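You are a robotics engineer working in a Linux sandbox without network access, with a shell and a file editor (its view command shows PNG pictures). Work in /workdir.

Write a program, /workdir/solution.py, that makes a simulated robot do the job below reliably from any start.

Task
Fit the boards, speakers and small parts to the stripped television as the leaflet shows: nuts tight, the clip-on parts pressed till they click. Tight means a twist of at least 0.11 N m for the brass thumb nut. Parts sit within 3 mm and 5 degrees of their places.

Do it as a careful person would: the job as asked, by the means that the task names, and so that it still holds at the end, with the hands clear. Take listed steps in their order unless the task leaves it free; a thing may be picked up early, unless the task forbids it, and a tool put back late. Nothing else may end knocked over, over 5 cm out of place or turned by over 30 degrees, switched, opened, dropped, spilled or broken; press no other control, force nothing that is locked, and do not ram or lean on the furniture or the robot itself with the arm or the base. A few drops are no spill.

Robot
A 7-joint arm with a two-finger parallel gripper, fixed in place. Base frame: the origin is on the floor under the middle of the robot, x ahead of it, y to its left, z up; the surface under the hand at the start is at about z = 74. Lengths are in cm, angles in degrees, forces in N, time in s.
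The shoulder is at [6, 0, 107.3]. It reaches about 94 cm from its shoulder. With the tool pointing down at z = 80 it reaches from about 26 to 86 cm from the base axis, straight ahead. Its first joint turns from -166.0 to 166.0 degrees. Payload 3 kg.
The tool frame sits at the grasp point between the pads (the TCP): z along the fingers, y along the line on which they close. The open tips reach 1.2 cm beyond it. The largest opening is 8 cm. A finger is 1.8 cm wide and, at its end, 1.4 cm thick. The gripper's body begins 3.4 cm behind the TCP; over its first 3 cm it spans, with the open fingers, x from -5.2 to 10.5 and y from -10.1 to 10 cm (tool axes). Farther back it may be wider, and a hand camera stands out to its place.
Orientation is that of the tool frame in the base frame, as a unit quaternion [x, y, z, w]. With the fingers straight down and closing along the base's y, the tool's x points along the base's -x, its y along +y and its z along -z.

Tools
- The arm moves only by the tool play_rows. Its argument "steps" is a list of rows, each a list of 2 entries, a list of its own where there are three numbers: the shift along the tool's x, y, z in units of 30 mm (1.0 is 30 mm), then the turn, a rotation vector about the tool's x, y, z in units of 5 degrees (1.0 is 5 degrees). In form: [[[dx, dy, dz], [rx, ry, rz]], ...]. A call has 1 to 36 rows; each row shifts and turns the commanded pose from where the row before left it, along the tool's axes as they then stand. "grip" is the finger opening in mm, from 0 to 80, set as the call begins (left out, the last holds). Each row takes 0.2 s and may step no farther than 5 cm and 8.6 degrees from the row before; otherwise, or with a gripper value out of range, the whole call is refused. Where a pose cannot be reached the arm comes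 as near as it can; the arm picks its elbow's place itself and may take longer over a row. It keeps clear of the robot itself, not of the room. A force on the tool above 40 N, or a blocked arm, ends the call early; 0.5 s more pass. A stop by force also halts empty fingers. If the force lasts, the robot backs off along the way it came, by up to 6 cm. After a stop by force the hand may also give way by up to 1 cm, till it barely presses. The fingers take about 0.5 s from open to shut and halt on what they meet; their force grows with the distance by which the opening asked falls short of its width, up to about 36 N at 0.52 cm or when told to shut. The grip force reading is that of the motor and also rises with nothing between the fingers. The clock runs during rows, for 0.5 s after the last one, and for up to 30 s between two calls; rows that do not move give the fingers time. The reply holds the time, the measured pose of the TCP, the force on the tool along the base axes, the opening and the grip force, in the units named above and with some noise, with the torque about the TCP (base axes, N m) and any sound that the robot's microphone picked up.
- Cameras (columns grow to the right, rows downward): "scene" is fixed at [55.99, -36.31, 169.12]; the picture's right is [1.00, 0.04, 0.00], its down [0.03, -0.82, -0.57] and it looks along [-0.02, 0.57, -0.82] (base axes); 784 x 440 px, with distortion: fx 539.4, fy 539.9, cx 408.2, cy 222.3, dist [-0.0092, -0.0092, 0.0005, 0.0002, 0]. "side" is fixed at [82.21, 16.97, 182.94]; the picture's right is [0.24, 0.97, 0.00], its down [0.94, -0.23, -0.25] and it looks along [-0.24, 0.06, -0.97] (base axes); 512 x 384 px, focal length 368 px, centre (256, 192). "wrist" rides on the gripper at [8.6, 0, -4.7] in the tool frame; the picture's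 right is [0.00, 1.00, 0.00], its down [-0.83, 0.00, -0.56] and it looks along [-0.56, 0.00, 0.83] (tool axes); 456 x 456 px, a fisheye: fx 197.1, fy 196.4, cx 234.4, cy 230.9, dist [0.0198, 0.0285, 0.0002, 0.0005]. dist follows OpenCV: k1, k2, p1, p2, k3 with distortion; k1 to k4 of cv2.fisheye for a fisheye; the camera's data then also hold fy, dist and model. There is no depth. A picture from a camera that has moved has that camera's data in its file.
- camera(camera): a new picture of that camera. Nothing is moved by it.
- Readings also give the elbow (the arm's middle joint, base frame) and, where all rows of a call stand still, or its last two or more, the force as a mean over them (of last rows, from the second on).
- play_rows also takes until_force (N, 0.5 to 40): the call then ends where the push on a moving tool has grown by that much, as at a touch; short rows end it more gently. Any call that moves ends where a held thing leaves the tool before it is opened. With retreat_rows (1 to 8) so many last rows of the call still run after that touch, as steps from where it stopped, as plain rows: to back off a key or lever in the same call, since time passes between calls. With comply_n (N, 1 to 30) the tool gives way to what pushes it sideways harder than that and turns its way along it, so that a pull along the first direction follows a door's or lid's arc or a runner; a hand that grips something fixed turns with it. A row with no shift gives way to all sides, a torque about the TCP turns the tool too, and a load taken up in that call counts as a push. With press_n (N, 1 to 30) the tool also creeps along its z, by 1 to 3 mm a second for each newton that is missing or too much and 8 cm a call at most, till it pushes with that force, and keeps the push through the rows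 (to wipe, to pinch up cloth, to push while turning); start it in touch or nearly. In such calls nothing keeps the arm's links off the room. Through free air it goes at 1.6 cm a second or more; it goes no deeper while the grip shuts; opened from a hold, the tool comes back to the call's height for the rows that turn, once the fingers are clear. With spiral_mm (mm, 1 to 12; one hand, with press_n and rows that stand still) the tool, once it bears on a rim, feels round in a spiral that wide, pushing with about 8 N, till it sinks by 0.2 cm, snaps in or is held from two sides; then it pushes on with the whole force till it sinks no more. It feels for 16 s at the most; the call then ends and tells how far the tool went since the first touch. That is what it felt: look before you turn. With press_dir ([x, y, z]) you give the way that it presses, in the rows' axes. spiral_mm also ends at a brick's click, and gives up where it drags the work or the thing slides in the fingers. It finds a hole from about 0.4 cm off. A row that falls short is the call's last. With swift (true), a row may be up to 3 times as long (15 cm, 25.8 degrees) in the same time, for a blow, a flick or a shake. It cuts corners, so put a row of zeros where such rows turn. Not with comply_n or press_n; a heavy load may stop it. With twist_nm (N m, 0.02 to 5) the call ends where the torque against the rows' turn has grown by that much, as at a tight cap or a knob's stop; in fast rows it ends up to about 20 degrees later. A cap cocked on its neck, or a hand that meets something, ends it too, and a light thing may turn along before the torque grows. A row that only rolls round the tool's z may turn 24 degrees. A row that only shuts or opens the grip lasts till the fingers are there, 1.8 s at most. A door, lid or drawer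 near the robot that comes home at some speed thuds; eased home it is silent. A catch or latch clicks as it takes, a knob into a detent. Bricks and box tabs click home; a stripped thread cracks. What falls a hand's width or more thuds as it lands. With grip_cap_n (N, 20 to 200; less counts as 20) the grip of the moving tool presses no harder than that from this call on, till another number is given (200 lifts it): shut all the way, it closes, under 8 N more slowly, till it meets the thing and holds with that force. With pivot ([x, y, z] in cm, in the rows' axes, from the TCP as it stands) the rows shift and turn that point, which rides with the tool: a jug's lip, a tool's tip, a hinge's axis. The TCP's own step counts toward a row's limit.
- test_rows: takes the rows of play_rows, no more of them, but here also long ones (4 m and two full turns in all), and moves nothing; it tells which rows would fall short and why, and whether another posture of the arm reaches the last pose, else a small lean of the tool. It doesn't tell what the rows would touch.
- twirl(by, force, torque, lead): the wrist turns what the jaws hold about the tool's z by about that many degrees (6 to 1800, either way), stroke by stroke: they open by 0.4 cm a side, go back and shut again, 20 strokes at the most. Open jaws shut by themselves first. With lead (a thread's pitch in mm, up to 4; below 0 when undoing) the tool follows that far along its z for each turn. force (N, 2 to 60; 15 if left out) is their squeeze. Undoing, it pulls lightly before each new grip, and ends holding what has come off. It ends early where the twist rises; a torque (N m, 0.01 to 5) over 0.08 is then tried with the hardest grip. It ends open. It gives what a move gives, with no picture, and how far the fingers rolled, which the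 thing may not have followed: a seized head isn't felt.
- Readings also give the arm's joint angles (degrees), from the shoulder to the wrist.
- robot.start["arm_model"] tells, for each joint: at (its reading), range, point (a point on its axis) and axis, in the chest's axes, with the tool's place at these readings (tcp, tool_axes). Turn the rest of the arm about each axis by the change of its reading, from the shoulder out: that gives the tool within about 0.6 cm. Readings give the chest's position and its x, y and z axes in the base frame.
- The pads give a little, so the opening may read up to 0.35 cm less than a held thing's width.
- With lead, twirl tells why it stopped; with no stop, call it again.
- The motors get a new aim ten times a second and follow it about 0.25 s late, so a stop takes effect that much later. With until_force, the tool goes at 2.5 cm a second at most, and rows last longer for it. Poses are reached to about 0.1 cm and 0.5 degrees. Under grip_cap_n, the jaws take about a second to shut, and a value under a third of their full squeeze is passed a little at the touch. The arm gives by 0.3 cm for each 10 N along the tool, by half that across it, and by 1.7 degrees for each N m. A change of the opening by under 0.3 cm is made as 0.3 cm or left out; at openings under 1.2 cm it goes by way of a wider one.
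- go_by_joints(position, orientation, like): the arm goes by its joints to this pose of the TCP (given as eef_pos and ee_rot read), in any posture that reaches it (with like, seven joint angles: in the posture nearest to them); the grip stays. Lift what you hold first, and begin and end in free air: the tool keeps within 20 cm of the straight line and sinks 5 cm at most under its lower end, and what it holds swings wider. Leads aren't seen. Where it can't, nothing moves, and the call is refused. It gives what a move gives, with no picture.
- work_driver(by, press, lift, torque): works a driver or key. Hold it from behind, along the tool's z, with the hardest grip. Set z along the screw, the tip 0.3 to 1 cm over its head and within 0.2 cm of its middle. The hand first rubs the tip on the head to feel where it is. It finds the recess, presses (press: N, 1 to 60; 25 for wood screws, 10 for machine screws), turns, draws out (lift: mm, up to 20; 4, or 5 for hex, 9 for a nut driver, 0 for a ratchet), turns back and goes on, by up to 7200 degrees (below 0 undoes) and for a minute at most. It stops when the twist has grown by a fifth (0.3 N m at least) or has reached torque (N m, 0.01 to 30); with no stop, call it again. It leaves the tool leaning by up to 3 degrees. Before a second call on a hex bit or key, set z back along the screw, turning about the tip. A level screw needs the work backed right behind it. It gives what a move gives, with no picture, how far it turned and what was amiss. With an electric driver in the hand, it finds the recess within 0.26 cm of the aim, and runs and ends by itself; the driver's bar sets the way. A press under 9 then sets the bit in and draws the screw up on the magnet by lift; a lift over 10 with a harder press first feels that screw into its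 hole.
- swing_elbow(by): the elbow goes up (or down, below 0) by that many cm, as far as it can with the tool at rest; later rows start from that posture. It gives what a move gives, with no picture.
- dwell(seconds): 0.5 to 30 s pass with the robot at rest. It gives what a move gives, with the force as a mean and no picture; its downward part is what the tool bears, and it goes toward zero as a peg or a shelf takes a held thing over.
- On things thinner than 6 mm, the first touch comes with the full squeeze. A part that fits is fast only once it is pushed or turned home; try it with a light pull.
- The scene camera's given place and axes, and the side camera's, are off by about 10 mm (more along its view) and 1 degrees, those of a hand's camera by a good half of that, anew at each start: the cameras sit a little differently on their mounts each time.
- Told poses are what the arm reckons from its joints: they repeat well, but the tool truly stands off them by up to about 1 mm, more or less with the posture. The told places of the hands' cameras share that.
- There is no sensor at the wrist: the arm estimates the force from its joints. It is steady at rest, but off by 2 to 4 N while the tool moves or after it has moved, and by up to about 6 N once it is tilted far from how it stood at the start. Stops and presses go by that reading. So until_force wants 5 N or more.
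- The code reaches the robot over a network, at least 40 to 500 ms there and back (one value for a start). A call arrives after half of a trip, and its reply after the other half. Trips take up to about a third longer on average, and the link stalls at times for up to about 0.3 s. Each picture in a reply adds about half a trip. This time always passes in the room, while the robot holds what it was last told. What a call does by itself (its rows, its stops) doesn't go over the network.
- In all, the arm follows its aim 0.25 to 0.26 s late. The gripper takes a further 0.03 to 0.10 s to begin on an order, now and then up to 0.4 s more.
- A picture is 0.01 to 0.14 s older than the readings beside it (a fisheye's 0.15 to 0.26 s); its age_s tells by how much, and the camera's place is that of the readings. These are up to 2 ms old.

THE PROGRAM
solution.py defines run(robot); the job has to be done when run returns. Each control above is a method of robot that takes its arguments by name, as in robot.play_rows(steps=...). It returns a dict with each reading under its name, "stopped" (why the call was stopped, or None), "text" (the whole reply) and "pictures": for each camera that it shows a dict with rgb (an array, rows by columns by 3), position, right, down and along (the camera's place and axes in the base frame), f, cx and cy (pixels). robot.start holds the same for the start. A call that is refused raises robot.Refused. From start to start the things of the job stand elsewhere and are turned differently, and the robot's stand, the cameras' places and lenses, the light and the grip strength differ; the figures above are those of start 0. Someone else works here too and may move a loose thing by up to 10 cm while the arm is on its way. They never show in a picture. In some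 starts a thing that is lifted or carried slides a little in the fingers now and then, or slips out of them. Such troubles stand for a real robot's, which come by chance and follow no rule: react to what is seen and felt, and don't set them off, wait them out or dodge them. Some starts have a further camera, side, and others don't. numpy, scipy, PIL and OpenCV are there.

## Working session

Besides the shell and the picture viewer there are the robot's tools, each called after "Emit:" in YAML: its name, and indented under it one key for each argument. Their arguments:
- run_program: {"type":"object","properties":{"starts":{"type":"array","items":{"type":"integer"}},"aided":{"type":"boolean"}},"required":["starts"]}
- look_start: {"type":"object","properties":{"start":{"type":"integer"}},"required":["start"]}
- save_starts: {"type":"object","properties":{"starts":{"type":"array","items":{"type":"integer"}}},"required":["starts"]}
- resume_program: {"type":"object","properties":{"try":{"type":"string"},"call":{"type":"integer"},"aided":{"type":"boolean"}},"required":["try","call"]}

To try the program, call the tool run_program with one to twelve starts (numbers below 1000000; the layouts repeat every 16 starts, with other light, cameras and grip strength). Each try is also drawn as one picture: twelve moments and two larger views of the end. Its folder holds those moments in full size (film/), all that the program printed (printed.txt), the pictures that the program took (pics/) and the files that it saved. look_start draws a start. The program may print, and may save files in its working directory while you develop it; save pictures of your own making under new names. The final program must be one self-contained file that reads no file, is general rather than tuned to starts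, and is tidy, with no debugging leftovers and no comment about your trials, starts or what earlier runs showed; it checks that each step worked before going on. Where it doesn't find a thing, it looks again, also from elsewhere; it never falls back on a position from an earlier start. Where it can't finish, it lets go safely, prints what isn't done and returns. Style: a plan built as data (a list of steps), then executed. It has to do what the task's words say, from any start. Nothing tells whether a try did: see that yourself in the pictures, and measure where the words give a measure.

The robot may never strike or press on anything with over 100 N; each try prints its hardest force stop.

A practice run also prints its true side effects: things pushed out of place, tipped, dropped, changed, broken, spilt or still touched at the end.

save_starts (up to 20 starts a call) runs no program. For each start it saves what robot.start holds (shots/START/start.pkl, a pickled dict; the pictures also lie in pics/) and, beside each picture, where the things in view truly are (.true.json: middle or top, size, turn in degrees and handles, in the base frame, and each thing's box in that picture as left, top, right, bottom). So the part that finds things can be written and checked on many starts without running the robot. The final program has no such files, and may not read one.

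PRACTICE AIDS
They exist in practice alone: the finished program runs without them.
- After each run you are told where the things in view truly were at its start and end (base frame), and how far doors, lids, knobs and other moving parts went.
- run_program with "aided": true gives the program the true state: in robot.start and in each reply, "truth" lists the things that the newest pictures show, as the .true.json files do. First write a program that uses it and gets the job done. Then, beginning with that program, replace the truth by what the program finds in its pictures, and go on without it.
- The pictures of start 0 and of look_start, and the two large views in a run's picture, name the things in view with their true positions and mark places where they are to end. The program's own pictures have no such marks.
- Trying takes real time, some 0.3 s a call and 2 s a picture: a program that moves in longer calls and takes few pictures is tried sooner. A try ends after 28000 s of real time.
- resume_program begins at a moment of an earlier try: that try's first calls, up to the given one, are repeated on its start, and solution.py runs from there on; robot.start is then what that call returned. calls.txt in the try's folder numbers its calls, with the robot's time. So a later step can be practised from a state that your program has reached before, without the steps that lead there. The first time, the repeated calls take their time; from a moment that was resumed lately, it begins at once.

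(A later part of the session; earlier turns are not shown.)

```bash
cd /workdir/dev; cat m6_eyes.py m7_find.py m8_handle.py
```

```text
# ---------------------------------------------------------------- getting about and looking

REST = 6   # still rows after which the arm is steady enough for a picture


class Scout:
    """Takes the hand about the bench, clear of what is on it, and finds things."""

    def __init__(self, robot):
        self.arm = Arm(robot)
        self.world = None
        self.held = self.in_hand = None

    @property
    def clutter(self):
        """The height up to which a part may stand where none is known."""
        return self.world.frame[2, 3] + MAT_TOP + 1.8

    def travel(self, goal, rest=REST, **options):
        """Go to a pose, high enough over everything on the way."""
        arm, frame = self.arm, self.world.frame
        relief = self.world.relief(self.held)
        points = bulk(max(arm.opening, options.get("grip", 0) / 10))
        if self.held:
            points = np.vstack([points, apply(self.in_hand, self.held.kind.skin)])

        def needs(*poses):
            """For the poses along a way, their heights and the heights that they need."""
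            way = [T for A, B in zip(poses, poses[1:]) for T in arm.between(A, B, 1.2, 7)]
            heights = np.array([T[2, 3] for T in way])
            return heights, heights + 1.2 - [relief.clearance(apply(T, points), self.clutter) for T in way]

        for _ in range(3):
            start = arm.tool
            front = [shifted(T, frame[:3, 1] * min(-4 - apply(inverse(frame), T[:3, 3])[1], 0)) for T in (start, goal)]
            heights, needed = needs(start, goal)
            way = [start, goal]
            if (needed > heights).any():
                height, detour = needed.max(), needs(start, *front, goal)[1].max()
                if detour < height - 4:
                    way, height = [start, *front, goal], detour
                way = [raised(T, max(height - T[2, 3], 0)) for T in way] + [goal]
            way = [T for before, T in zip([start] + way, way) if max(gap(before, T)) > 0.01] or [goal]
            pace = dict(step=4.5, degrees=8) if self.held else dict(step=9, degrees=20, swift=True)
            if arm.go(*way, eased=True, rest=rest, **pace, **options):
                return arm.lift_elbow()
            if arm.reply["stopped"]:
                break
        raise Trouble(f"the arm did not get where it was sent ({arm.reply['stopped'] or 'out of reach'})")

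    def vantage(self, spot, distance, earlier=(), slants=(45, 33)):
        """A tool pose from which the camera sees a spot, from as new a side as may be."""
        arm, relief, points = self.arm, self.world.relief(self.held), bulk(8)
        outward = heading(spot - arm.shoulder)
        choices = []
        for roll, slant, lean, more in itertools.product(range(90, 361, 30), (*slants, 15, 0, -12), (0, 20, -20), (0, 1.5, 3, 6)):
            axes = downward(outward + roll)
            side = turn(axes[:, 1], -slant) @ Z
            axes = turn(turn(Z, outward) @ Y, -lean) @ axes
            T = pose(spot + side * (distance + more) - axes @ CAMERA, axes)
            if angle(-side, axes @ (-0.56, 0, 0.83)) < 48:
                novelty = min([angle(side, view.eye - spot) for view in earlier] + [70])
                cost = abs(arm.split(T)[6] - arm.split(arm.tool)[6]) / 25 + abs(lean) / 2 + 3 * more - novelty
                choices.append((cost + 12 * (slant not in slants), len(choices), T))
        for _, _, T in sorted(choices):
            if relief.clearance(apply(T, points), self.clutter) > 1.2 and arm.linkage.strain(T) < 0.7:
                return T
        raise Trouble("there is no place to look from")

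    def look_from(self, T):
        self.travel(T, **({} if self.held else dict(grip=80)))
        return self.arm.look()

    def look_round(self, spot, distance, count, views=(), slants=(45, 33)):
        """Views of a spot from several sides."""
        views = list(views)
        while len(views) < count:
            views.append(self.look_from(self.vantage(spot, distance, views, slants)))
        return views

    def find_chassis(self):
        """The rough pose of the chassis, looked for from the start's place and then round the robot."""
        arm = self.arm
        views = [arm.look()]
        outward = heading(arm.tool[:3, 3] - arm.shoulder)
        for aside in (-35, -70, -105, 35, None):
            score, frame = spot_chassis(views)
            if score > 0.6:
                return frame
            if aside is not None:
                place = arm.shoulder * (1, 1, 0) + turn(Z, outward + aside) @ (45, 0, 108)
                arm.go(pose(place, downward(outward + aside + 180)), rest=REST)
                views.append(arm.look())
        raise Trouble("the television is nowhere to be seen")

    def look_over(self, frame, u, v, height, yaw=0, tilt=(0, 0, 0)):
        """A view from over a point of the chassis's plane toward its back, if the arm gets there."""
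        axes = downward(yaw - 90)
        T = frame @ pose((u, v, height) - axes @ CAMERA, axes @ Rotation.from_rotvec(tilt, degrees=True).as_matrix())
        if self.arm.linkage.strain(T) > 1.5:
            return []
        return [self.look_from(T)]

    def get_bearings(self):
        """Find the chassis, feel its height and calibrate the camera on it; gives the views that this took."""
        arm = self.arm
        frame = self.find_chassis()
        self.world = World(frame)
        views = self.look_over(frame, 0, -18, 32)
        frame = spot_chassis(views)[1] if views else frame
        self.world = World(frame)
        views += self.look_over(frame, -19, -18, 22) + self.look_over(frame, 0, -18, 22) + self.look_over(frame, 19, -18, 22)
        self.world.find_leaflet(views)
        for place in CALIBRATION_PLACES:
            views += self.look_over(frame, *place)
        over = frame @ pose((11.5, -6.5, TIP + 1.5), downward(-90))
        self.travel(raised(over, 3), rest=0, grip=0)
        arm.go(over, rest=3)
        touched = not arm.go(raised(over, -4), step=0.15, until_force=6)
        frame = raised(frame, arm.tool[2, 3] - TIP - frame[2, 3])
        arm.go(raised(over, 3))
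        arm.mount, frame, misfit = calibrate(views, frame)
        if not touched or misfit > 0.6:
            raise Trouble("the camera could not be calibrated on the chassis")
        self.world = World(frame)
        self.world.find_leaflet(views[:4])
        return views[:4]

    def keep_up(self, views):
        """Update the chassis's pose from some views or, if it has been shifted, from afar; whether the views sufficed."""
        world = self.world
        if world.follow_chassis(views):
            return True
        views = [view for u in (0, -12, 12) for view in self.look_over(world.frame, u, -18, 28)]
        rough = spot_chassis(views)[1]
        if not world.follow_chassis(views) and not world.follow_chassis(views, raised(rough, world.frame[2, 3] - rough[2, 3])):
            raise Trouble("the chassis is no longer where it was")
        return False

    def survey(self, whole=False):
        """Views of the two ends of the bench, or of all of it."""
        frame, views = self.world.frame, []
        for u in (-19, 0, 19) if whole else ():
            views += self.look_over(frame, u, -18, 22)
        for side in (1, -1):
            views += self.look_over(frame, 38 * side, -18, 22)
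            views += self.look_round(apply(frame, (36 * side, 7, 0)), 23, 1, slants=(15, 0))
        return views


# the camera's place over the chassis, and the turn and tilt of the tool
CALIBRATION_PLACES = [(0, -4, 20, -80), (0, -12, 20, 0, (25, 0, 0)), (0, -12, 20, 0, (-25, 0, 0)),
                      (0, -8, 20, 0, (0, 25, 0)), (0, -4, 20, 80), (-11, -7, 12), (11, -7, 12)]
# ---------------------------------------------------------------- keeping track of the parts

SURE, LIKELY = 0.6, 0.45   # scores of a part's pose: one that ends the search, and one that does if no better turns up


class Finder(Scout):
    """Knows where the loose parts lie, and looks for them again when they are not there."""

    def __init__(self, robot):
        super().__init__(robot)
        self.views = []   # the latest close views

    def take_stock(self, kinds, views):
        """Enter a part for each of a list of kinds, where the views suggest that it lies."""
        world = self.world
        for kind in sorted(dict.fromkeys(kinds), key=lambda kind: -kind.solid.radius):
            count = kinds.count(kind)
            seen = [s.T for s in world.search(kind, views, count + 6) if self.within_reach(s.centre)]
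            world.parts += [Part(kind, T) for T in (seen + [None] * count)[:count]]

    def within_reach(self, spot):
        return np.linalg.norm((spot - self.arm.shoulder)[:2]) < 95

    def look_at(self, part, count=3, views=()):
        return self.look_round(part.centre, 9.5 + 1.1 * part.kind.solid.radius, count, views)

    def inspect(self, part):
        """Look closely where a part is thought to be; gives the score of the pose found, 0 if there is none."""
        self.views = []
        for count in (3, 4, 5):
            self.views = self.look_at(part, count, self.views)
            best, score, margin = self.world.identify(part, self.views)
            log("identify", part.kind.name, f"{score:.2f}/{best.share:.2f}/{margin:.2f}", err(part.kind, best.T))  #dev
            if score < 0.35 or best.share < 0.15:
                return 0
            part.T = best.T
            if margin > 0.05 and score > LIKELY and best.share > 0.22:
                break
        return score * (best.share > 0.22)

    def leads(self, part):
        """Poses at which a part may be, from ever wider searches."""
        world, kind = self.world, part.kind
        if part.T is not None:
            last = part.centre
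            yield part.T
            wider = self.views + self.look_round(last, 22, 2, slants=(33, 15))
            yield from [s.T for s in world.search(kind, wider, 6, [part], last, 14) if s.share > 0.1][:2]
        views = self.survey(whole=True)
        yield from [s.T for s in world.search(kind, views, 10, [part]) if self.within_reach(s.centre)][:4]

    def locate(self, part):
        """Find a part and its exact pose."""
        highest, likeliest = LIKELY, None
        for T in self.leads(part):
            part.T = T
            score = self.inspect(part)
            if score > SURE:
                return self.refine_neighbours(part)
            if score > highest:
                highest, likeliest = score, part.T
        part.T = likeliest
        if likeliest is None:
            raise Trouble(f"the {part.kind.name} is nowhere to be found")

    def refine_neighbours(self, part):
        """Use the close views of a part for the poses of the loose parts round it."""
        for other in self.world.parts:
            if other is not part and other.T is not None and not other.fitted:
                if other.kind.solid.distance(apply(inverse(other.T), [part.centre]))[0] < part.kind.solid.radius + 4.5:
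                    best, score, _ = self.world.identify(other, self.views)
                    if score > LIKELY and best.share > 0.15:
                        other.T = best.T
# ---------------------------------------------------------------- taking parts up and putting them down

STANDOFF = 3   # from here the hand comes at a part along its fingers
TOUCH = 6      # the least force that tells of a touch
EMPTY = 0.15   # an opening under this holds nothing
SEEN = 0.2     # the share of its edges that a part shows at the least where it is


class Handler(Finder):
    """Takes parts, puts them down and turns them upright."""

    def __init__(self, robot):
        super().__init__(robot)
        self.way = None   # by which the held part was taken

    def feel(self):
        if self.held and self.arm.opening < EMPTY:
            raise Trouble(f"the {self.held.kind.name} slipped out of the fingers")

    def move(self, goal, **options):
        """A short straight move; whether it got there."""
        arrived = self.arm.go(goal, **options)
        self.feel()
        return arrived

    def creep(self, goal):
        """Come down to a pose in short moves, each of which steers out what the joints' friction has left."""
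        for left in (0.6, 0.3, 0):
            self.move(raised(goal, left))

    def pick(self, part, way):
        """Take a part with the grip of a way and lift it; False, with the hand drawn back, if it is fast."""
        arm, kind, grip = self.arm, part.kind, way.grip
        self.travel(way.start @ grip.G @ pose(-STANDOFF * Z), grip=round(10 * grip.opening, 1))
        spread = np.array([0.05, 0.05, 0.03, 0.3, 0.3, 1])
        seen = fit([arm.look()], kind.solid, way.start, self.world.scene(part), spread, about=pose(part.centre))
        log("pick", desc(way), f"share {seen.share:.2f} moved", (apply(seen.T, kind.solid.centre) - part.centre).round(2))  #dev
        if seen.share < 0.12:
            raise Trouble(f"the {kind.name} is no longer where it was")
        goal, back = seen.T @ grip.G, arm.tool
        for left in (1.8, 0.7, 0):
            if not arm.go(goal @ pose(-left * Z), step=0.3, until_force=TOUCH + 2) and gap(arm.tool, goal)[0] > 0.25:
                log("blocked", gap(arm.tool, goal)[0], arm.force)  #dev
                arm.go(back)
                raise Trouble(f"the fingers met something on their way to the {kind.name}")
        arm.grip(0)
        log("shut", arm.opening, "for", round(grip.pinch.width, 2), six(inverse(goal) @ arm.tool), arm.reply["finger_force"])  #dev
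        if not max(grip.pinch.width - 0.3, EMPTY) < arm.opening < grip.pinch.width + 0.15:
            arm.grip(grip.opening)
            arm.go(back)
            raise Trouble(f"the fingers did not shut on the {kind.name} as meant")
        off = inverse(arm.tool) @ goal
        self.held, self.way, self.in_hand = part, way, pose(off[:3, 3] * (1, 0, 1)) @ inverse(grip.G)
        taken = arm.tool
        if not self.move(raised(taken, 2.5), step=0.5, until_force=2 * TOUCH) and gap(arm.tool, taken)[0] < 1.5:
            log("stuck", gap(arm.tool, taken)[0], said(arm))  #dev
            self.move(taken)
            self.let_go()
        return self.held is part

    def see_held(self, view):
        """Correct the held part's pose in the hand: it may have slid along the fingers or swung between them."""
        part, scene = self.held, self.world.scene(self.held)
        spread, fits = np.array([0.03, 0.04, 0.06, 0.4, 1.2, 0.4]), []
        for slide, swung in itertools.product((0, 0.2, -0.2, 0.45, -0.45), (0, 5, -5, 11, -11)):
            T = view.tool @ pose(slide * Z, turn(Y, swung)) @ self.in_hand
            seen = fit([view], part.kind.solid, T, scene, spread, (3, 2), about=view.tool)
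            fits.append((seen.share * (1 - 0.25 * abs(slide)) / (1.5 if swung else 1), seen))
        best = max(fits, key=lambda pair: pair[0])[1]
        log("held", f"{fits[0][1].share:.2f}>{best.share:.2f}", six(inverse(view.tool) @ best.T @ inverse(self.in_hand)), err(part.kind, best.T))  #dev
        if best.share > SEEN:
            self.in_hand = inverse(view.tool) @ best.T
        part.T = view.tool @ self.in_hand

    def let_go(self):
        """Open the fingers and draw them back."""
        arm, part = self.arm, self.held
        part.T, self.held = arm.tool @ self.in_hand, None
        arm.grip(self.way.grip.opening)
        log("open", arm.force, arm.sounds)  #dev
        arm.go(arm.tool @ pose(-STANDOFF * Z), step=0.8)

    def set_down(self, T):
        """Put the held part down in a pose on the bench."""
        goal = T @ inverse(self.in_hand)
        self.travel(raised(goal, 1.3), rest=2)
        self.move(raised(goal, -1), step=0.15, until_force=TOUCH)
        log("set down", round(self.arm.tool[2, 3] - goal[2, 3], 2), self.arm.force)  #dev
        self.let_go()

    def topple(self, part, path, opening):
        """Push a lying part over onto its foot."""
        self.travel(raised(path[0], STANDOFF), rest=2, grip=round(10 * opening, 1))
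        if self.move(path[0], step=0.3, until_force=TOUCH + 2):
            self.arm.play([row for A, B in zip(path, path[1:]) for row in self.arm.rows([B], 0.5, 8, start=A)])
            part.T = shifted(part.T, (path[-1] - path[1])[:3, 3] * (1, 1, 0))
        log("toppled", said(self.arm))  #dev
        self.move(raised(self.arm.tool, STANDOFF))

    def regain(self):
        """After a mishap: lift the hand, and put back what it still holds or note where that fell."""
        arm, part = self.arm, self.held
        if part and arm.opening < EMPTY:
            part.T, self.held = arm.tool @ self.in_hand, None
            skin = apply(part.T, part.kind.skin)
            part.T = raised(part.T, (self.world.floor(skin) - skin[:, 2]).max())
        arm.go(raised(arm.tool, 2))
        if self.held:
            try:
                self.set_down(self.way.start)
            except Trouble:
                if arm.opening > EMPTY:
                    arm.go(raised(arm.tool, -12), step=0.4, until_force=TOUCH)
                self.let_go()

    def shift(self, part, way):
        if not self.pick(part, way):
            raise Trouble(f"the {part.kind.name} does not come up")
        self.set_down(way.goal)

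    def bring_on(self, part, near):
        """Turn a part more upright or put it out in the open; whether there was a way to."""
        planner = Planner(self.world, self.arm.linkage, part)
        way, push = planner.to_bench(near), planner.to_topple()
        if push and not (way and turns_left(way.goal) < turns_left(way.start) - 0.3):
            self.topple(part, *push)
        elif way:
            self.shift(part, way)
        return bool(way or push)

    def make_room(self, part):
        """Move the nearest loose part that can be moved away from a part; whether there was one."""
        def away(other):
            return other.kind.solid.distance(apply(inverse(other.T), [part.centre]))[0] - part.kind.solid.radius

        others = [p for p in self.world.parts if p is not part and p.T is not None and not p.fitted and away(p) < 6]
        for other in sorted(others, key=away):
            self.locate(other)
            if away(other) > 6 or self.bring_on(other, self.world.frame[:3, 3]):
                return True
        return False
```

```bash
cd /workdir/dev; cat m9_fit.py e14.py x_rec.py build.py; for f in t.py dp.py lg.py pv.py jq.py c_cal.py c_sp.py c_plan.py; do echo "=== $f"; cat $f; done
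```

```text
# ---------------------------------------------------------------- fitting parts

PUSHES = (12, 18, 24, 30)   # the forces with which a clip is tried in turn
GIVE = 0.03                 # by which the arm yields for each newton
PITCH, THREAD = 0.07, 0.4   # of a nut's thread, and how far the nut goes down it
TWISTS = (0.18, 0.18, 0.18, 0.18, 0.16, 0.14)   # N m, asked for in turn; the last ones are for a weak grip
NUT_GRIP = 2.05             # the TCP's height over a nut's foot at which the circling fingers pass over the board's parts


class Fitter(Handler):
    """Fits parts to the chassis."""

    def seat_of(self, step):
        return self.world.chassis @ pose(step.place)

    def hover(self, step, axes):
        """Bring the held part over its seat, turned by `axes` on it, and look.

        Gives the tool's pose with the part seated, and the height over that at which the part would meet a rim.
        """
        for _ in range(2):
            goal = self.seat_of(step) @ pose(axes=axes)
            rim = -min(self.world.relief(self.held).clearance(apply(goal, step.kind.skin)), 0)
            view = self.look_from(raised(goal, rim + 1.3) @ inverse(self.in_hand))
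            self.see_held(view)
            if self.keep_up([view]):
                return self.seat_of(step) @ pose(axes=axes) @ inverse(self.in_hand), rim
        raise Trouble(f"the chassis does not show past the {step.kind.name}")

    def lower(self, goal, rim, doubt, search):
        """Lower the held part and feel round while it stands higher than `doubt`; gives its height over its seat."""
        arm = self.arm
        self.creep(raised(goal, rim + 0.3))
        log("over", (arm.tool[:3, 3] - goal[:3, 3]).round(2), round(rim, 2))  #dev
        self.move(raised(goal, -0.6), step=0.12, until_force=TOUCH)
        log("down", (arm.tool[:3, 3] - goal[:3, 3]).round(2), said(arm))  #dev
        before, height = math.inf, arm.tool[2, 3] - goal[2, 3]
        while doubt < height < before - 0.2 and not arm.clicked:
            arm.press(9, spiral_mm=search)
            self.feel()
            log("spiral", (arm.tool[:3, 3] - goal[:3, 3]).round(2), said(arm))  #dev
            before, height = height, arm.tool[2, 3] - goal[2, 3]
        return height

    def ease(self):
        """Take the push off the tool."""
        self.move(raised(self.arm.tool, GIVE * max(self.arm.force[2] - 3, 0)))

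    def push_home(self, step):
        """Press ever harder till a clip clicks; a part without one is just pressed down."""
        arm = self.arm
        for force in PUSHES if step.hold == CLIP else PUSHES[:1]:
            if not arm.clicked:
                arm.press(force)
                log("press", force, arm.tool[:3, 3].round(2), said(arm))  #dev
        if step.hold == CLIP and not arm.clicked:
            arm.go(raised(arm.tool, -6 * GIVE), step=0.06, rest=3)
            log("press on", arm.tool[:3, 3].round(2), said(arm))  #dev
        self.ease()

    def start_thread(self, goal):
        """Turn a nut that sits on its stud by most of a turn; whether it then holds against a light pull."""
        arm = self.arm
        arm.roll(90, pace=12, press_n=TOUCH, pivot=self.in_hand[:3, 3].tolist())
        log("turned", (apply(arm.tool, self.in_hand[:3, 3]) - apply(goal, self.in_hand[:3, 3])).round(2), said(arm))  #dev
        self.ease()
        turned = arm.tool
        self.move(raised(turned, 0.9), step=0.1, until_force=TOUCH + 1)
        holds = arm.tool[2, 3] - turned[2, 3] < 0.65
        log("pulled", round(arm.tool[2, 3] - turned[2, 3], 2), said(arm))  #dev
        if holds:
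            self.move(turned)
        return holds

    def seat(self, step, way):
        """Put the held part in its place, and press or screw it on; whether it clicked or came tight."""
        arm = self.arm
        axes = self.world.chassis[:3, :3].T @ way.goal[:3, :3]
        if step.hold == SCREW:
            axes = turn(Z, 335 - arm.split(way.goal @ way.grip.G)[6]) @ axes
        for search, doubt in ((3, 0.23), (4, 0.1), (6, 0.1)):
            arm.sounds.clear()
            goal, rim = self.hover(step, axes)
            if step.hold == SCREW:
                if self.lower(goal, rim, doubt + 0.24, search) < THREAD + 0.3 and self.start_thread(goal):
                    self.let_go()
                    return self.tighten(step, THREAD - 0.05)
            elif self.lower(goal, rim, doubt, search) < max(0.33, rim / 3) or arm.clicked:
                self.push_home(step)
                self.let_go()
                return arm.clicked
            self.move(raised(arm.tool, rim + 1.3 + goal[2, 3] - arm.tool[2, 3]), step=0.4)
        raise Trouble(f"the {step.kind.name} does not go into its place")

    def thumb(self, step, part):
        """Press a part that sits in its place home with the shut fingers."""
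        arm, solid = self.arm, part.kind.solid
        top = apply(part.T, Z * solid.top(np.zeros(3))) + TIP * Z
        goal = min((pose(top, downward(heading(part.T[:3, 0]) + yaw)) for yaw in (0, 90, 180, 270)), key=arm.linkage.strain)
        self.travel(raised(goal, 1.5), rest=2, grip=0)
        self.creep(raised(goal, 0.4))
        self.move(raised(goal, -1), step=0.12, until_force=TOUCH)
        self.push_home(step)
        self.move(raised(arm.tool, STANDOFF), step=0.8)

    def tighten(self, step, height):
        """Twirl a nut that stands at some height on its stud till it is tight, then try it with the hardest grip.

        Gives whether the twist rose to that of a tight nut.
        """
        arm, tight = self.arm, False
        for twist_asked in TWISTS:
            place = self.seat_of(step)[:3, 3] + (height + NUT_GRIP) * Z
            goal = pose(place, downward(heading(place - arm.shoulder) + 280))
            self.travel(raised(goal, 1.5), rest=2, grip=26)
            self.creep(goal)
            stroke = dict(by=180, force=60) if tight else dict(by=1080, force=15 if height else 60)
            reply = arm.read(arm.robot.twirl(lead=10 * PITCH, torque=twist_asked, **stroke))
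            log("twirl", (arm.tool[:3, 3] - goal[:3, 3]).round(2), round(height, 2), reply["joint angles"][6], said(arm))  #dev
            height = max(height - PITCH * abs(reply.get("fingers rolled", 0)) / 360, 0)
            self.world.follow_chassis([arm.look()])
            self.move(raised(arm.tool, STANDOFF), step=0.8)
            arm.roll(-100, pace=20)
            rose = "torque" in (reply["stopped"] or "")
            if reply["stopped"] and (tight or not rose):
                break
            tight = tight or rose
        return tight

    def measure(self, step, part):
        """Look at a seat from two sides; gives how the part stands off it, or None if it is not in there."""
        kind, left = part.kind, inverse(self.seat_of(step)) @ part.T
        twin = min(kind.twins(np.eye(4)), key=lambda T: gap(T, left)[1])
        part.T, part.fitted = self.seat_of(step) @ twin, True
        views = self.look_at(part, 2)
        self.keep_up(views)
        seat, spread = self.seat_of(step), np.array([0.15] * 3 + [3] * 3)
        guesses = [twin, raised(twin, 0.35), left] + [pose(axes=turn(Z, 180))] * (kind.folds == 1)
        seen = max((fit(views, kind.solid, seat @ T, self.world.scene(part), spread, (5, 3, 2)) for T in guesses),
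                   key=lambda f: f.share)
        off = inverse(seat) @ seen.T @ inverse(twin)
        log("check", f"{seen.share:.2f}", six(off), err(part.kind, seen.T), self.arm.sounds)  #dev
        there = np.linalg.norm(off[:2, 3]) < 0.25 and off[2, 3] < THREAD + 0.1 and kind.apart(seen.T, seat)[1] < 8
        if seen.share > SEEN and there:
            return off
        part.T = seen.T if seen.share > SEEN else seat @ left
        return None

    def secure(self, step, part, fast):
        """See that a part that was left in its place is there and fast, and finish it if it is not fast yet."""
        for tries_left in (2, 1, 0):
            off = self.measure(step, part)
            if off is None:
                break
            down = off[2, 3] < 0.17 and angle(off[:3, 2], Z) < (2 if part.kind.folds else 5)
            if {CLIP: fast, SCREW: fast and down, REST_ON: down}[step.hold]:
                return
            if tries_left and step.hold == SCREW:
                fast = self.tighten(step, max(off[2, 3], 0))
            elif tries_left:
                self.thumb(step, part)
                fast = self.arm.clicked
        part.fitted = False
        raise Trouble(f"the {part.kind.name} does not sit fast in its place")

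    def advance(self, step):
        """Do the next thing that a step needs: fit a part, or get one ready for that. Whether the step is done."""
        seat = self.seat_of(step)

        def effort(part):
            return math.inf if part.T is None else 3 * turns_left(part.T) + np.linalg.norm(part.centre - seat[:3, 3]) / 50

        for part in sorted((p for p in self.world.parts if p.kind is step.kind and not p.fitted), key=effort):
            self.locate(part)
            way = Planner(self.world, self.arm.linkage, part).to_seat(seat, 5 if step.hold == SCREW else 25)
            if way:
                fast = self.seat(step, way) if self.pick(part, way) else step.hold == CLIP
                self.secure(step, part, fast)
                return True
            if self.bring_on(part, seat[:3, 3]) or self.make_room(part):
                return False
        raise Trouble(f"there is no way to take the {step.kind.name}")

    def carry_out(self, step):
        """Work at a step till it is done; gives what stood in the way if it cannot be."""
        troubles = []
        for _ in range(12):
            try:
                if self.advance(step):
                    return None
            except Exception as trouble:
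                log("trouble", trouble if isinstance(trouble, Trouble) else traceback.format_exc(), self.arm.opening)  #dev
                troubles.append(str(trouble))
                self.regain()
                if len(troubles) == 6:
                    break
        return troubles[-1] if troubles else f"the {step.kind.name} could not be turned upright"


# ---------------------------------------------------------------- the plan

REST_ON, CLIP, SCREW = "rests", "clicks", "is screwed tight"
Step = collections.namedtuple("Step", "kind place hold")   # the place is in the chassis's frame
PLAN = [
    *(Step(SPACER, (x, y, 0), REST_ON) for x, y in STUDS),
    Step(MAIN_BOARD, (10, 1.4, 1.2), REST_ON),
    *(Step(NUT, (x, y, 1.36), SCREW) for x, y in STUDS),
    Step(SOCKET_PLATE, (18.6, 1.4, 0), CLIP),
    Step(HEAT_SINK, (9.2, 2.2, 1.47), CLIP),
    Step(INLET, (-17, -5.5, 0), CLIP),
    Step(SUPPLY_BOARD, (-12.8, 2.2, 0.92), CLIP),
    Step(TIMING_BOARD, (-2, 5.2, 0.4), REST_ON),
    Step(SHIELD, (-2, 5.2, 0), CLIP),
    Step(SPEAKER, (-12, -10.4, 0), CLIP),
    Step(SPEAKER, (12, -10.4, 0), CLIP),
    Step(SADDLE, (-7, -5.8, 0), CLIP),
    Step(SADDLE, (-0.5, -4, 0), CLIP),
    Step(KEY_BLOCK, (0, -10.6, 0), CLIP),
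]
def run(robot):
    R=Recorder(robot); S=R.S=Fitter(R)
    V=S.get_bearings()+S.survey(); S.take_stock([s.kind for s in PLAN],V); bad=[]
    try:
        for i,step in enumerate(PLAN):
            R.tag=i; log('==',i,step.kind.name,round(time.time()-R.t0))
            try: why=S.carry_out(step)
            except Exception: why=traceback.format_exc(); S.held=None; S.arm.grip(8); S.arm.go(raised(S.arm.tool,5))
            if why: log('FAIL',why); bad.append(i)
            R.save()
            if len(bad)>=2 or (why and i<5): break
    except Abort: R.save(); print('aborted',i); return
    for u in (-12,0,12): S.look_over(S.world.frame,u,-10,17)
    S.look_over(S.world.frame,0,-12,24); R.save(); print('failed',bad,round(time.time()-R.t0))
import pickle, time, traceback, re
np.set_printoptions(precision=2,suppress=True,linewidth=200)
REC=None
class Recorder:
    "development only: keeps picture data and truth"
    def __init__(s,robot):
        global REC; REC=s
        s.r=robot; s.start=robot.start; s.Refused=robot.Refused; s.pics=[]; s.truth=[]; s.tag=''; s.last=robot.start; s.times={}; s.n=0; s.t0=time.time(); s.states=[]; s.S=None; s.replies=[]
    def __getattr__(s,name):
        f=getattr(s.r,name)
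        def call(**kw):
            t=time.time(); s.n+=1; d=f(**kw); a=s.times.setdefault(name,[0,0]); a[0]+=1; a[1]+=time.time()-t
            if isinstance(d,str): return d
            if 'eef_pos' in d: s.last=d; s.replies.append((s.n,name,{k:v for k,v in kw.items() if k!='steps'},len(kw.get('steps',())),d['text']))
            if name=='camera':
                p={k:v for k,v in d['pictures'][kw['camera']].items() if k!='rgb'}; s.truth=d.get('truth') or []; S=s.S
                st=S and S.world and dict(parts=[(q.kind.name,q.T,q.fitted) for q in S.world.parts],frame=S.world.chassis,held=S.held and S.world.parts.index(S.held),in_hand=S.in_hand)
                s.pics.append(dict(n=s.n,tag=s.tag,pic=p,pos=s.last['eef_pos'],rot=s.last['ee_rot'],w=s.last['gripper_width'],t=s.last['t'],truth=d.get('truth'),state=st))
            return d
        return call
    def save(s):
        S=s.S; W=S.world
        pickle.dump(dict(pics=s.pics,replies=s.replies,TV=W.frame,mount=S.arm.mount,leaf=W.fixed[2][1],parts=[(q.kind.name,q.T,q.fitted) for q in W.parts]),open('log.pkl','wb'))
class Abort(BaseException): pass
BUGS=[]
def log(*a):
    with open('dev.txt','a') as f: print(f"{REC.n:4d} {REC.last['t']:5.0f}",*a,file=f)
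    if any('Traceback' in str(x) for x in a):
        BUGS.append(1)
        if len(BUGS)==3: raise Abort
def six(D): return np.r_[D[:3,3].round(2),Rotation.from_matrix(D[:3,:3]).as_rotvec(degrees=True).round(1)]
def said(arm):
    r=arm.reply; std={'stopped','text','t','eef_pos','ee_rot','contact_force','moment','gripper_width','finger_force','joint angles','elbow','chest position','chest axes','pictures','truth'}
    return f"F{arm.force.round(0)} w{arm.opening} {r['stopped'] or ''} {({k:v for k,v in r.items() if k not in std} or '')}"
def desc(way):
    g=way.grip; A=way.start@g.G
    return f"ax{'XYZ'[g.pinch.axis.argmax()]} o{g.opening:.1f} G{g.G[:3,3].round(1)} sl{angle(g.G[:3,2],-Z):.0f} tilt{angle(A[:3,2],-Z):.0f} c{way.cost:.2f}"
def err(kind,T):
    c=apply(T,kind.solid.centre); key={'thumb nut':'nut','cable saddle':'saddle','key block':'key','socket plate':'plate'}.get(kind.name,kind.name)
    tr=[t for t in REC.truth if key in t['name']]
    if not tr: return f"t{angle(T[:3,2],Z):.0f}"
    t=min(tr,key=lambda t:np.linalg.norm(c-t['centre'])); return f"t{angle(T[:3,2],Z):.0f}/{t['tilt']} e{(c-t['centre']).round(1)}"
"build.py [extra dev files...]: modules + extras -> solution.py"
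import sys,glob
files=sorted(glob.glob('/workdir/dev/m[0-9]*_*.py')); dev=len(sys.argv)>1
if dev: files+=['/workdir/dev/x_rec.py']+['/workdir/dev/'+a for a in sys.argv[1:]]
src='\n'.join(open(f).read().strip('\n')+'\n\n' for f in files).rstrip('\n')+'\n'
if not dev: src=''.join(l for l in src.splitlines(True) if not l.rstrip().endswith('#dev'))
< truncated lines 282-391 >
...*2; R=[]
        for i,J,e,w in Js:
            ix=np.r_[:n,n+15*i:n+15*i+15]; r=e+J@x[ix]; ww=w/(1+(r/tol)**2)**2; R.append(r[w>.5])
            H[np.ix_(ix,ix)]+=J.T@(J*ww[:,None]); g[ix]+=J.T@(ww*r)
        x=x-np.linalg.solve(H,g)
    sd=np.sqrt(np.diag(np.linalg.inv(H)))
    for i,q in enumerate(sets):
        y=x[n+15*i:n+15*i+15]; q['T']=q['T']@twist(y[:6]); q['mount']=q['mount']+y[6:]
        for v in q['V']: v.correct(q['mount'])
    P={k:P[k]+x[j] for j,k in enumerate(names)}
    if verbose: print('med',round(np.median(abs(np.concatenate(R))),3),' '.join(f'{k}={P[k]:.2f}'+('?' if sd[j]>.03 else '') for j,k in enumerate(names)))
    return P
def close0():
    P,Q=pickle.load(open('/workdir/v/tv2.pkl','rb')); return load_old('/workdir/runs/006_start0/log.pkl',Q[0][1]),Q[0][0]@pose((0,.26,0)),Q[0][1]
def seeing(V,P,n=4,rmax=205):
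    return sorted([v for v in V if np.linalg.norm(v.project(P)-v.c)<rmax and v.project(P)[1]<330],key=lambda v:np.linalg.norm(v.eye-P))[:n]
def calibrated(s):
    TV,mount=pickle.load(open('/workdir/v/cal16.pkl','rb'))[s]; D,V=survey(s)
    for v in V: v.correct(mount)
    return TV,V
KN={'nylon spacer':SPACER,'brass thumb nut':NUT,'green main board':MAIN_BOARD,'blue timing board':TIMING_BOARD,'black heat sink':HEAT_SINK,'brown supply board':SUPPLY_BOARD,'tin shield':SHIELD,'small speaker':SPEAKER,'white mains inlet':INLET}
def kind_of(name): return KN.get(name) or (SADDLE if 'saddle' in name else KEY_BLOCK if 'key' in name else SOCKET_PLATE if 'plate' in name else None)
def colour_stats(items,fn=None):
    "items: (view,scene)"
    C={}
    for v,scene in items:
        e=Evidence(v,scene,SPACER); px=np.stack(np.meshgrid(np.arange(0,456,2),np.arange(0,456,2)),-1)
        d,s,n,th=cast_scene([(hand_in_view(v.opening),v.tool)]+scene,v.eye,v.rays(px.reshape(-1,2)+0.)); s=s.reshape(228,228); th=th.reshape(228,228); up=n[:,2].reshape(228,228)>.6
        ok=(cv2.erode(s.astype(np.float32),np.ones((3,3)))==cv2.dilate(s.astype(np.float32),np.ones((3,3))))&in_picture(v,px)&(d.reshape(228,228)<32)&(th>0)
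        for k in np.unique(s[ok]):
            for t in np.unique(th[ok&(s==k)]):
                nm=next((q.name for q in ALLK if q.solid is scene[t-1][0]),'static')
                for u in (0,1):
                    c=e.colours[::2,::2][ok&(s==k)&(up==u)&(th==t)]
                    if len(c): C.setdefault((STUFFS[k],nm,u),[]).append(c[np.random.permutation(len(c))[:300]])
    for k in sorted(C):
        c=np.concatenate(C[k])
        if len(c)<40: continue
        m=np.median(c,0); o=c-m; b=o.mean(1); h=np.sqrt(((o-b[:,None])**2).sum(1))
        print(f'{k[0]:9s}{k[1]:14s}{"up" if k[2] else "side":5s}',len(c),(np.exp(m)-10).round(0),'b 5/95 %.2f %.2f  h50 %.3f h90 %.3f'%(*np.percentile(b,[5,95]),*np.percentile(h,[50,90])))
ALLK=[MAIN_BOARD,SUPPLY_BOARD,TIMING_BOARD,SHIELD,SPEAKER,SOCKET_PLATE,HEAT_SINK,KEY_BLOCK,INLET,SADDLE,NUT,SPACER]
COUNT={SPEAKER:2,SADDLE:2,NUT:4,SPACER:4}
K={k.name:k for k in ALLK}
def inspected(path):
    D=pickle.load(open(path+'/log.pkl','rb')); D,V=load(path+'/log.pkl',D['mount']); W=World(D['TV']); W.fixed.append((LEAFLET.solid,D['leaf']))
    W.parts=[Part(K[n],T) for n,T in D['parts']]
    return W,V
def truth_of(V,kind,P):
    tr=[t for v in V[::-1] for t in v.truth or [] if kind_of(t['name']) is kind]
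    return min(tr,key=lambda t:np.linalg.norm(np.array(t['centre'])-P)) if tr else None
def log(*a): pass
def err(*a): return ''
class Run:
    "a recorded try: R.view(n) is the picture of call n, R.world(n) the program's world then"
    def __init__(s,name):
        s.path='/workdir/runs/'+name; s.D=pickle.load(open(s.path+'/log.pkl','rb')); s.P={p['n']:p for p in s.D['pics']}
        s.files=dict(zip(s.P,sorted(glob.glob(s.path+'/pics/*_wrist.png'),key=lambda f:int(f.split('/')[-1].split('_')[0]))[1:]))
    def view(s,n):
        n=max(k for k in s.P if k<=n); p=s.P[n]
        v=View(dict(p['pic'],rgb=np.array(Image.open(s.files[n]).convert('RGB'))),pose(p['pos'],Rotation.from_quat(p['rot']).as_matrix()),p['w'],s.D['mount']); v.truth=p['truth']; v.tag=p['tag']; v.state=p['state']; v.n=n; return v
    def world(s,n):
        st=s.P[max(k for k in s.P if k<=n)]['state']; W=World(st.get('frame',s.D['TV'])); W.fixed.append((LEAFLET.solid,s.D['leaf']))
        for name,T,f in st['parts']: W.parts.append(Part(K[name],T)); W.parts[-1].fitted=f
        return W
    def text(s,n): return [r for r in s.D['replies'] if r[0]==n][0]
def first_views(name,count=11):
    "the calibration views of a try, its mount and its chassis"
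    path='/workdir/runs/'+name; D=pickle.load(open(path+'/log.pkl','rb'))
    if 'n' in D['pics'][0]: R=Run(name); V=[R.view(n) for n in sorted(R.P)[:count+2]]
    else: V=load(path+'/log.pkl',D['mount'])[1][:count+2]
    return V,D['mount'],D['TV']
=== dp.py
"dp.py run call kind : why no way"
exec(open('/workdir/dev/t.py').read())
np.set_printoptions(precision=2,suppress=True)
R=Run(sys.argv[1]); W=R.world(int(sys.argv[2])); L=Linkage(pickle.load(open(f"/workdir/shots/{int(sys.argv[1].split('start')[1])%16}/start.pkl",'rb')))
tool=R.view(int(sys.argv[2])).tool
p=min([p for p in W.parts if p.kind is K[sys.argv[3]] and not p.fitted and p.T is not None],key=lambda p:np.linalg.norm(p.centre-tool[:3,3]))
print('at',apply(inverse(W.frame),p.centre),'r',np.linalg.norm((p.centre-L.shoulder)[:2]).round(),'axes',(W.frame[:3,:3].T@p.T[:3,:3]).T.ravel(), 'outward',round(heading(p.centre-L.shoulder)-heading(W.frame[:3,0])))
P=Planner(W,L,p); rows=collections.defaultdict(list)
for T,pinch,axes,lean in approaches(p):
    A=T@pose(pinch.mid,axes); s=P.rough_strain(A)
    if s<9:
        scene=[(solid,inverse(T)@Q) for solid,Q in P.scene+[(p.kind.solid,T)]]; g=settle_fingers(pinch,axes,scene)
        rows[('XYZ'[pinch.axis.argmax()],round(pinch.width,1),round(heading(A[:3,1])))].append(f"{lean}:"+('fing' if not g else 'body' if P.relief.clearance(apply(T@g.G,BODY))<.3 else f"{g.cost:.1f}+{P.strain(T@g.G):.1f}"))
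for k,v in list(rows.items())[:12]: print(k,*v)
=== lg.py
"lg.py run [from step [to step]] : compact dev log"
import sys,re,glob
for d in sorted(glob.glob('/workdir/runs/'+sys.argv[1])):
    s=open(d+'/dev.txt').read()
    s=re.sub(r'\n(eef_pos|ee_rot|contact_force|mean force|moment|gripper_width|finger_force|joint angles|elbow|chest \w+):.*','',s)
    s=re.sub(r'\n(fingers rolled|strokes|stopped|sound\w*)',r' \1',s)
    s=re.sub(r'"joints allow[^\]]*\],? ?','',s); s=re.sub(r"'stopped in row \d+': (\"[^\"]*\"|'[^']*'),? ?",'',s); s=re.sub(r"'mean force': \[[^\]]*\],? ?",'',s)
    s=s.replace(": the force on the tool changed by as much as was asked; the commanded pose now lies on the row's line, as far along as the tool got",'').replace('stopped in row','stop').replace('{}','').replace('the twist at the wrist rose to the torque asked for','TORQUE')
    s=s.replace(': it sank and bears again, or is held from two sides; the commanded pose is now the measured one',' SANK').replace("'the tool went since the first touch':",'went').replace("{'spiral_mm': 3}",'sp'); s=re.sub(r"'stops so far': '[^']*',? ?",'',s).replace('{}','')
    s=re.sub(r': the (twist|torque)[^{(\n]*',' TW ',s)
    s=re.sub(r' +',' ',s).replace('[ ','[').replace(' ]',']').replace('-0. ','0 ').replace('0. ','0 ').replace(' 0.',' .').replace('-0.','-.').replace('[0.','[.')
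    a=int(sys.argv[2]) if len(sys.argv)>2 else 0; b=int(sys.argv[3]) if len(sys.argv)>3 else 99; k=-1; pat=sys.argv[4] if len(sys.argv)>4 else ''
    print('#',d.split('/')[-1])
    for l in s.splitlines():
        m=re.match(r' ?\d+ \d+ == (\d+)',l)
        if m: k=int(m[1])
        if a<=k<=b and (m or re.search(pat,l)): print(l.strip()[:300])
=== pv.py
"pv.py run n n n ... : whole pictures"
exec(open('/workdir/dev/t.py').read())
ims=[]; run=None
for a in sys.argv[1:]:
    if '_' in a: run=Run(a); continue
    im=run.view(int(a)).rgb.copy(); cv2.putText(im,a,(5,20),0,.6,(255,255,0),2); ims.append(im)
k=3 if len(ims)!=4 else 2
while len(ims)%k: ims.append(ims[0]*0)
Image.fromarray(np.vstack([np.hstack(ims[i:i+k]) for i in range(0,len(ims),k)])).save('/workdir/v/a.png')
=== jq.py
"jq.py run from-to [name]: joints per reply"
import pickle,re,sys
D=pickle.load(open(f'/workdir/runs/{sys.argv[1]}/log.pkl','rb')); lo,hi=map(int,sys.argv[2].split('-'))
for n,name,kw,k,t in D['replies']:
    if lo<=n<=hi and (len(sys.argv)<4 or re.search(sys.argv[3],name)):
        g=lambda key:(re.search('^'+key+r'[^:]*: (.*)',t,re.M) or [0,''])[1]
        r=lambda s:[round(x) for x in eval(s)]
        print(n,name[:5],k,r(g('eef_pos')),'q',r(g('joint angles')),'el',round(eval(g('elbow'))[2]),g('stopped')[:110],g('heard'))
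=== c_cal.py
exec(open('/workdir/dev/t.py').read())
from multiprocessing import Pool
np.set_printoptions(precision=2,suppress=True)
def share(V,T):
    M=[Marks(v,CHASSIS,T,[],2,spacing=3) for v in V]; w=np.concatenate([m.weight for m in M]); e=np.concatenate([m.errors(T) for m in M])
    return w@np.exp(-(e/.8)**2)/len(w)
def one(name):
    R=Run(name); ns=sorted(R.P); first=[n for n in ns if R.P[n]['state']][0]; V=[R.view(n) for n in ns if n>=first][:11]
    for v in V: v.correct(np.zeros(9))
    g=spot_chassis(V[:1])[1]; g[2,3]=R.D['TV'][2,3]; out=[]; t=time.time()
    for d in ((0,0),(0,1.2),(0,-1.2)):
        m,T,mis=calibrate(V,g@pose((*d,0))); out.append(f"{share(V,T):.2f}/{mis:.2f} {apply(inverse(R.D['TV']),T[:3,3])[:2]}")
    return f"{name} guess{apply(inverse(R.D['TV']),g[:3,3])[:2].round(1)} {heading(g[:3,0]):.0f} "+' | '.join(out)+f' {time.time()-t:.0f}s'
if __name__=='__main__':
    with Pool(2) as p:
        for r in p.imap(one,[d.split('/')[-1] for d in sorted(glob.glob('/workdir/runs/02*')+glob.glob('/workdir/runs/017*'))]): print(r,flush=True)
=== c_sp.py
exec(open('/workdir/dev/t.py').read())
from multiprocessing import Pool
import re
def stat(V,T,scene):
    sp=np.array([0.15]*3+[3]*3); f=max((fit(V,SPACER.solid,G,scene,sp,(5,3,2)) for G in (T,raised(T,.35))),key=lambda f:f.share)
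    g=fit(V,SPACER.solid,T,scene,np.array([.05]*3+[1]*3),(3,2))
    M=[Marks(v,SPACER.solid,g.T,scene,2) for v in V]; w=np.concatenate([m.weight for m in M]); e=np.concatenate([m.errors(g.T) for m in M]); hit=np.exp(-(e/.8)**2)
    return f.share,g.share,(np.minimum(w*4,1)@hit)/(len(w)+10)
def one(name):
    R=Run(name); out=[]; k=-1; done=set()
    for l in open(R.path+'/dev.txt'):
        m=re.match(r' *\d+ +\d+ == (\d+)',l)
        if m: k=int(m[1])
        m=re.match(r' *(\d+) +\d+ check',l)
        if m and k<4 and k not in done:
            done.add(k); n=int(m[1]); ns=[q for q in sorted(R.P) if q<=n][-2:]; V=[R.view(q) for q in ns]; W=R.world(n); scene=W.fixed
            for j,(x,y) in enumerate(STUDS):
                T=W.chassis@pose((x,y,0))
                if j>=k: out.append((j==k,*stat(V,T,scene)))
    return out
if __name__=='__main__':
    with Pool(2) as p: A=np.array(sum(p.map(one,[d.split('/')[-1] for d in sorted(glob.glob('/workdir/runs/020*')+glob.glob('/workdir/runs/019*')) if not d.endswith('020_start9')]),[]))
    for c in (1,2,3): print('present',np.sort(A[A[:,0]==1,c])[:6].round(2),'absent',np.sort(A[A[:,0]==0,c])[-6:].round(2),np.median(A[A[:,0]==0,c]).round(2))
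=== c_plan.py
exec(open('/workdir/dev/t.py').read())
from multiprocessing import Pool
for k in ALLK: k.aspects
ORDER=[(SPACER,(x,y,0)) for x,y in STUDS]+[(MAIN_BOARD,(10,1.4,1.2))]+[(NUT,(x,y,1.36)) for x,y in STUDS]+[(SOCKET_PLATE,(18.6,1.4,0)),(HEAT_SINK,(9.2,2.2,1.47)),(INLET,(-17,-5.5,0)),(SUPPLY_BOARD,(-12.8,2.2,.92)),(TIMING_BOARD,(-2,5.2,.4)),(SHIELD,(-2,5.2,0)),(SPEAKER,(-12,-10.4,0)),(SPEAKER,(12,-10.4,0)),(SADDLE,(-7,-5.8,0)),(SADDLE,(-.5,-4,0)),(KEY_BLOCK,(0,-10.6,0))]
def desc(T,g):
    A=T@g.G
    return f"ax{'XYZ'[g.pinch.axis.argmax()]} w{g.pinch.width:.1f} o{g.opening:.1f} G{g.G[:3,3].round(1)} sl{angle(g.G[:3,2],-Z):.0f} tilt{angle(A[:3,2],-Z):.0f} c{g.cost:.2f}"
FOUND=pickle.load(open('/workdir/v/found16.pkl','rb')); CAL=pickle.load(open('/workdir/v/cal16.pkl','rb'))
import os
SEED=int(os.environ.get('SEED',0)); TRUTH=pickle.load(open('/workdir/v/truth16.pkl','rb'))
def drop(W,kind,G):
    up=G[:3,np.argmax(abs(G[2,:3]))]; up=up*np.sign(up[2]); G=pose(G[:3,3],Rotation.from_rotvec(swing(up,Z)).as_matrix()@G[:3,:3])
    return raised(G,W.frame[2,3]+MAT_TOP-apply(G,kind.skin)[:,2].min())
def layout(s):
    W=World(CAL[s][0]); L=Linkage(pickle.load(open(f'/workdir/shots/{s%16}/start.pkl','rb')))
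    W.fixed.append((LEAFLET.solid,W.frame@pose((0,26,11.4),LEAFLET.rests[0])))
    W.parts=[Part(K[n],T) for n,T in FOUND[s] if K[n] in (SADDLE,KEY_BLOCK,SOCKET_PLATE) and np.linalg.norm(T[:2,3]-L.shoulder[:2])<85]
    rng=np.random.default_rng(s+SEED)
    for t in TRUTH[s]:
        k=kind_of(t['name'])
        if k in (SADDLE,KEY_BLOCK): continue
        T=min([T for n,T in FOUND[s] if K[n] is k],key=lambda T:np.linalg.norm(apply(T,k.solid.centre)-t['centre'])); R=T[:3,:3]
        if abs(angle(R[:,2],Z)-t['tilt'])>12 or t['tilt']==0 or np.linalg.norm(apply(T,k.solid.centre)-t['centre'])>1 or (not k.folds and SEED):
            R=turn(Z,t['yaw'] if t['tilt']<45 else rng.uniform(0,360))@turn(X,t['tilt'])
        W.parts.append(Part(k,pose(t['centre']-R@k.solid.centre,R)))
    for p in W.parts:
        under=W.floor(apply(p.T,p.kind.skin))-apply(p.T,p.kind.skin)[:,2]; p.T=raised(p.T,max(np.quantile(under,.98),0)*(p.kind in (SADDLE,KEY_BLOCK)))
    return W,L
def one(s):
    W,L=layout(s); out=[f'# {s}']; picks=0; t0=time.time()
    for kind,at in ORDER:
        c=[p for p in W.parts if p.kind is kind and p.T is not None and not p.fitted]
        if not c: out.append(kind.name+' none'); continue
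        p=min(c,key=lambda p:angle(p.T[:3,2],Z)); seat=W.frame@pose(at); t=time.time(); line=f"{kind.name[:12]:12s} r{np.linalg.norm((p.centre-L.shoulder)[:2]):.0f} t{angle(p.T[:3,2],Z):.0f}"; worst=0
        for k in range(5):
            P=Planner(W,L,p); f=P.to_seat(seat,5 if kind is NUT else 25); picks+=1
            if f: worst=max(worst,f.cost); line+=f" | seat {desc(*f[:2])} ={f.cost:.2f}"*int(f.cost>2); break
            f=P.to_bench(seat[:3,3])
            if not f:
                f=P.to_seat(seat,40); line+=f" | steep {desc(*f[:2])} ={f.cost:.2f}" if f else ' | NO'; break
            T,g,G,cost=f; before=p.T; p.T=drop(W,kind,G)
            if kind is SPEAKER and p.T[2,1]<-.9 and Planner(W,L,p).to_topple(): p.T=drop(W,kind,p.T@pose(axes=turn(X,90))); line+=' topple'; continue
            cost-=3*turns_left(p.T[:3,:3]); worst=max(worst,cost)
            line+=f" | {desc(T,g)+f' ={cost:.2f}' if cost>2 else ''}->t{angle(p.T[:3,2],Z):.0f}"
        p.T=seat; p.fitted=True
        if k>1 or not f or worst>2 or time.time()-t>8: out.append(line+f" {time.time()-t:.1f}s")
    out[0]+=f' picks {picks} {time.time()-t0:.0f}s'
    return '\n'.join(out)
STEEP=25
if __name__=='__main__':
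    with Pool(2) as p:
        for r in p.imap(one,[int(a) for a in sys.argv[1:]] or range(16),1): print(r,flush=True)
```

```bash
cd /workdir/dev; export OMP_NUM_THREADS=1 OPENBLAS_NUM_THREADS=1; head -c 1500 t.py; echo; python lg.py 020_start0 17 19 | cut -c1-200 | tail -40; python dp.py 020_start0 728 'cable saddle'
```

```text
import sys,glob,pickle,time
src=''.join(open(f).read() for f in sorted(glob.glob('/workdir/dev/m[0-9]*_*.py')))
exec(compile(src,'/workdir/v/all.py','exec')); open('/workdir/v/all.py','w').write(src)
from PIL import Image
np.set_printoptions(precision=3,suppress=True,linewidth=170)
def gam(I,g=.6): return (255*(np.clip(I,0,255)/255.)**g).astype(np.uint8)
def grid(I,n,fn='/workdir/v/a.png'):
    I=list(I)
    while len(I)%n: I.append(np.zeros_like(I[0]))
    Image.fromarray(np.vstack([np.hstack(I[i:i+n]) for i in range(0,len(I),n)])).save(fn)
def load(path,mount=None):
    D=pickle.load(open(path,'rb')); V=[]
    for p in D['pics']:
        v=View(p['pic'],pose(p['pos'],Rotation.from_quat(p['rot']).as_matrix()),p['w'],np.zeros(9) if mount is None else mount); v.tag=p['tag']; v.truth=p['truth']; v.t=p['t']; V.append(v)
    return D,V
def survey(s): return load(f'/workdir/runs/00{7 if s<8 else 8}_start{s}/log.pkl')
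def truths(V):
    return list({(t['name'],tuple(t['centre'])):t for v in V for t in v.truth or []}.values())
def ortho(v,T,x0,x1,y0,y1,step):
    return cv2.remap(v.rgb,v.project(plane_grid(T,x0,x1,y0,y1,step)).astype(np.float32),None,cv2.INTER_CUBIC)[::-1].copy()
def load_old(path,mount=np.zeros(9)):
    V=[]
    for l in pickle.load(open(path,'rb')):
        v=View(l['pic'],pose(l['p'],l['R']),l['w'],mount); v.tag=l['tag']; V.append(v)
    return V
def rule(img,x0,y1,step,every=1):
    "draws a cm grid on an ortho picture"
    img=img.copy(); h,w=img.shape[:2]; ov=
685 1897 open [1.2 -1.2 1.2] ['snap']
692 1912 identify cable saddle 1.21/0.56/0.37 t0
694 1918 pick axX o3.4 G[0 0 1.8] sl0 tilt0 c0.09 share .57 moved [0 0 -.]
698 1924 shut 2.14 for 2.18 [.04 -.04 .02 .2 -.1 .1] 35.4
701 1930 held .50>0.50 [0 0 -.11 0 1.4 .] t1
701 1930 tv .58 [.06 .07 -.] [.02 -.09 .2]
704 1934 over [-.02 0 .67] .4
705 1936 down [.01 0 .51] F[1. -1. 2.] w2.14 stop 5
706 1945 spiral [-.09 -.18 .17] F[1. 0 3.] w2.14 stop 10 SANK {went [-.14, -.2, -.33], }
707 1948 press 12 [49.09 34.87 78.23] F[-2. -2. 13.] w2.14
708 1950 press 18 [49.03 34.86 78.14] F[-4. -4. 19.] w2.14 {'heard': 'snap'}
710 1953 open [1. -.4 2.7] ['snap']
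715 1962 tv .50 [-.05 -.05 .02] [.02 -.15 .2]
715 1962 check .37 [.03 -.04 .01 2.3 -1.3 .9] t3 ['snap']
715 1962 == 18 cable saddle 3794
721 1975 identify cable saddle .99/0.45/0.34 t86
721 1975 trouble there is no way to take the cable saddle 8.0
728 1989 identify cable saddle 1.00/0.47/0.34 t82
728 1989 trouble there is no way to take the cable saddle 8.0
735 2002 identify cable saddle .98/0.43/0.36 t86
735 2002 trouble there is no way to take the cable saddle 8.0
742 2016 identify cable saddle .97/0.44/0.38 t94
742 2016 trouble there is no way to take the cable saddle 8.0
749 2030 identify cable saddle .97/0.44/0.36 t82
749 2030 trouble there is no way to take the cable saddle 8.0
756 2043 identify cable saddle .96/0.44/0.38 t82
756 2043 trouble there is no way to take the cable saddle 8.0
757 2047 FAIL there is no way to take the cable saddle
757 2047 == 19 key block 3880
763 2060 identify key block 1.32/0.63/0.22 t0
765 2065 pick axY o2.7 G[0 0 2.1] sl0 tilt0 c0.03 share .71 moved [.02 0 -.01]
769 2072 shut 1.51 for 1.52 [.02 -.02 -.01 .1 -.1 .1] 35.4
772 2079 held .47>0.47 [0 .01 .02 0 0 .] t0
772 2079 tv .51 [-.07 -.03 .01] [-.01 -.22 .2]
775 2083 over [-.02 -.05 .91] .65
776 2085 down [.02 .01 .21] F[1. 0 3.] w1.51 stop 8
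777 2088 press 12 [50.66 26.57 78.6] F[-2. -3. 12.] w1.51 {'heard': 'snap'}
779 2091 open [.8 -.5 1.9] ['snap']
784 2099 tv .44 [.05 .03 .08] [.05 -.17 -.]
784 2099 check .60 [0 -.02 .09 1. -.4 .2] t1 ['snap']
at [46.48  1.71 -1.83] r 86.0 axes [ 0.95 -0.33 -0.02  0.04  0.05  1.   -0.32 -0.94  0.06] outward 47
('X', np.float64(2.2), 116) -28:fing -33:fing -38:fing -43:fing -28:fing -33:fing -38:fing -43:fing
```

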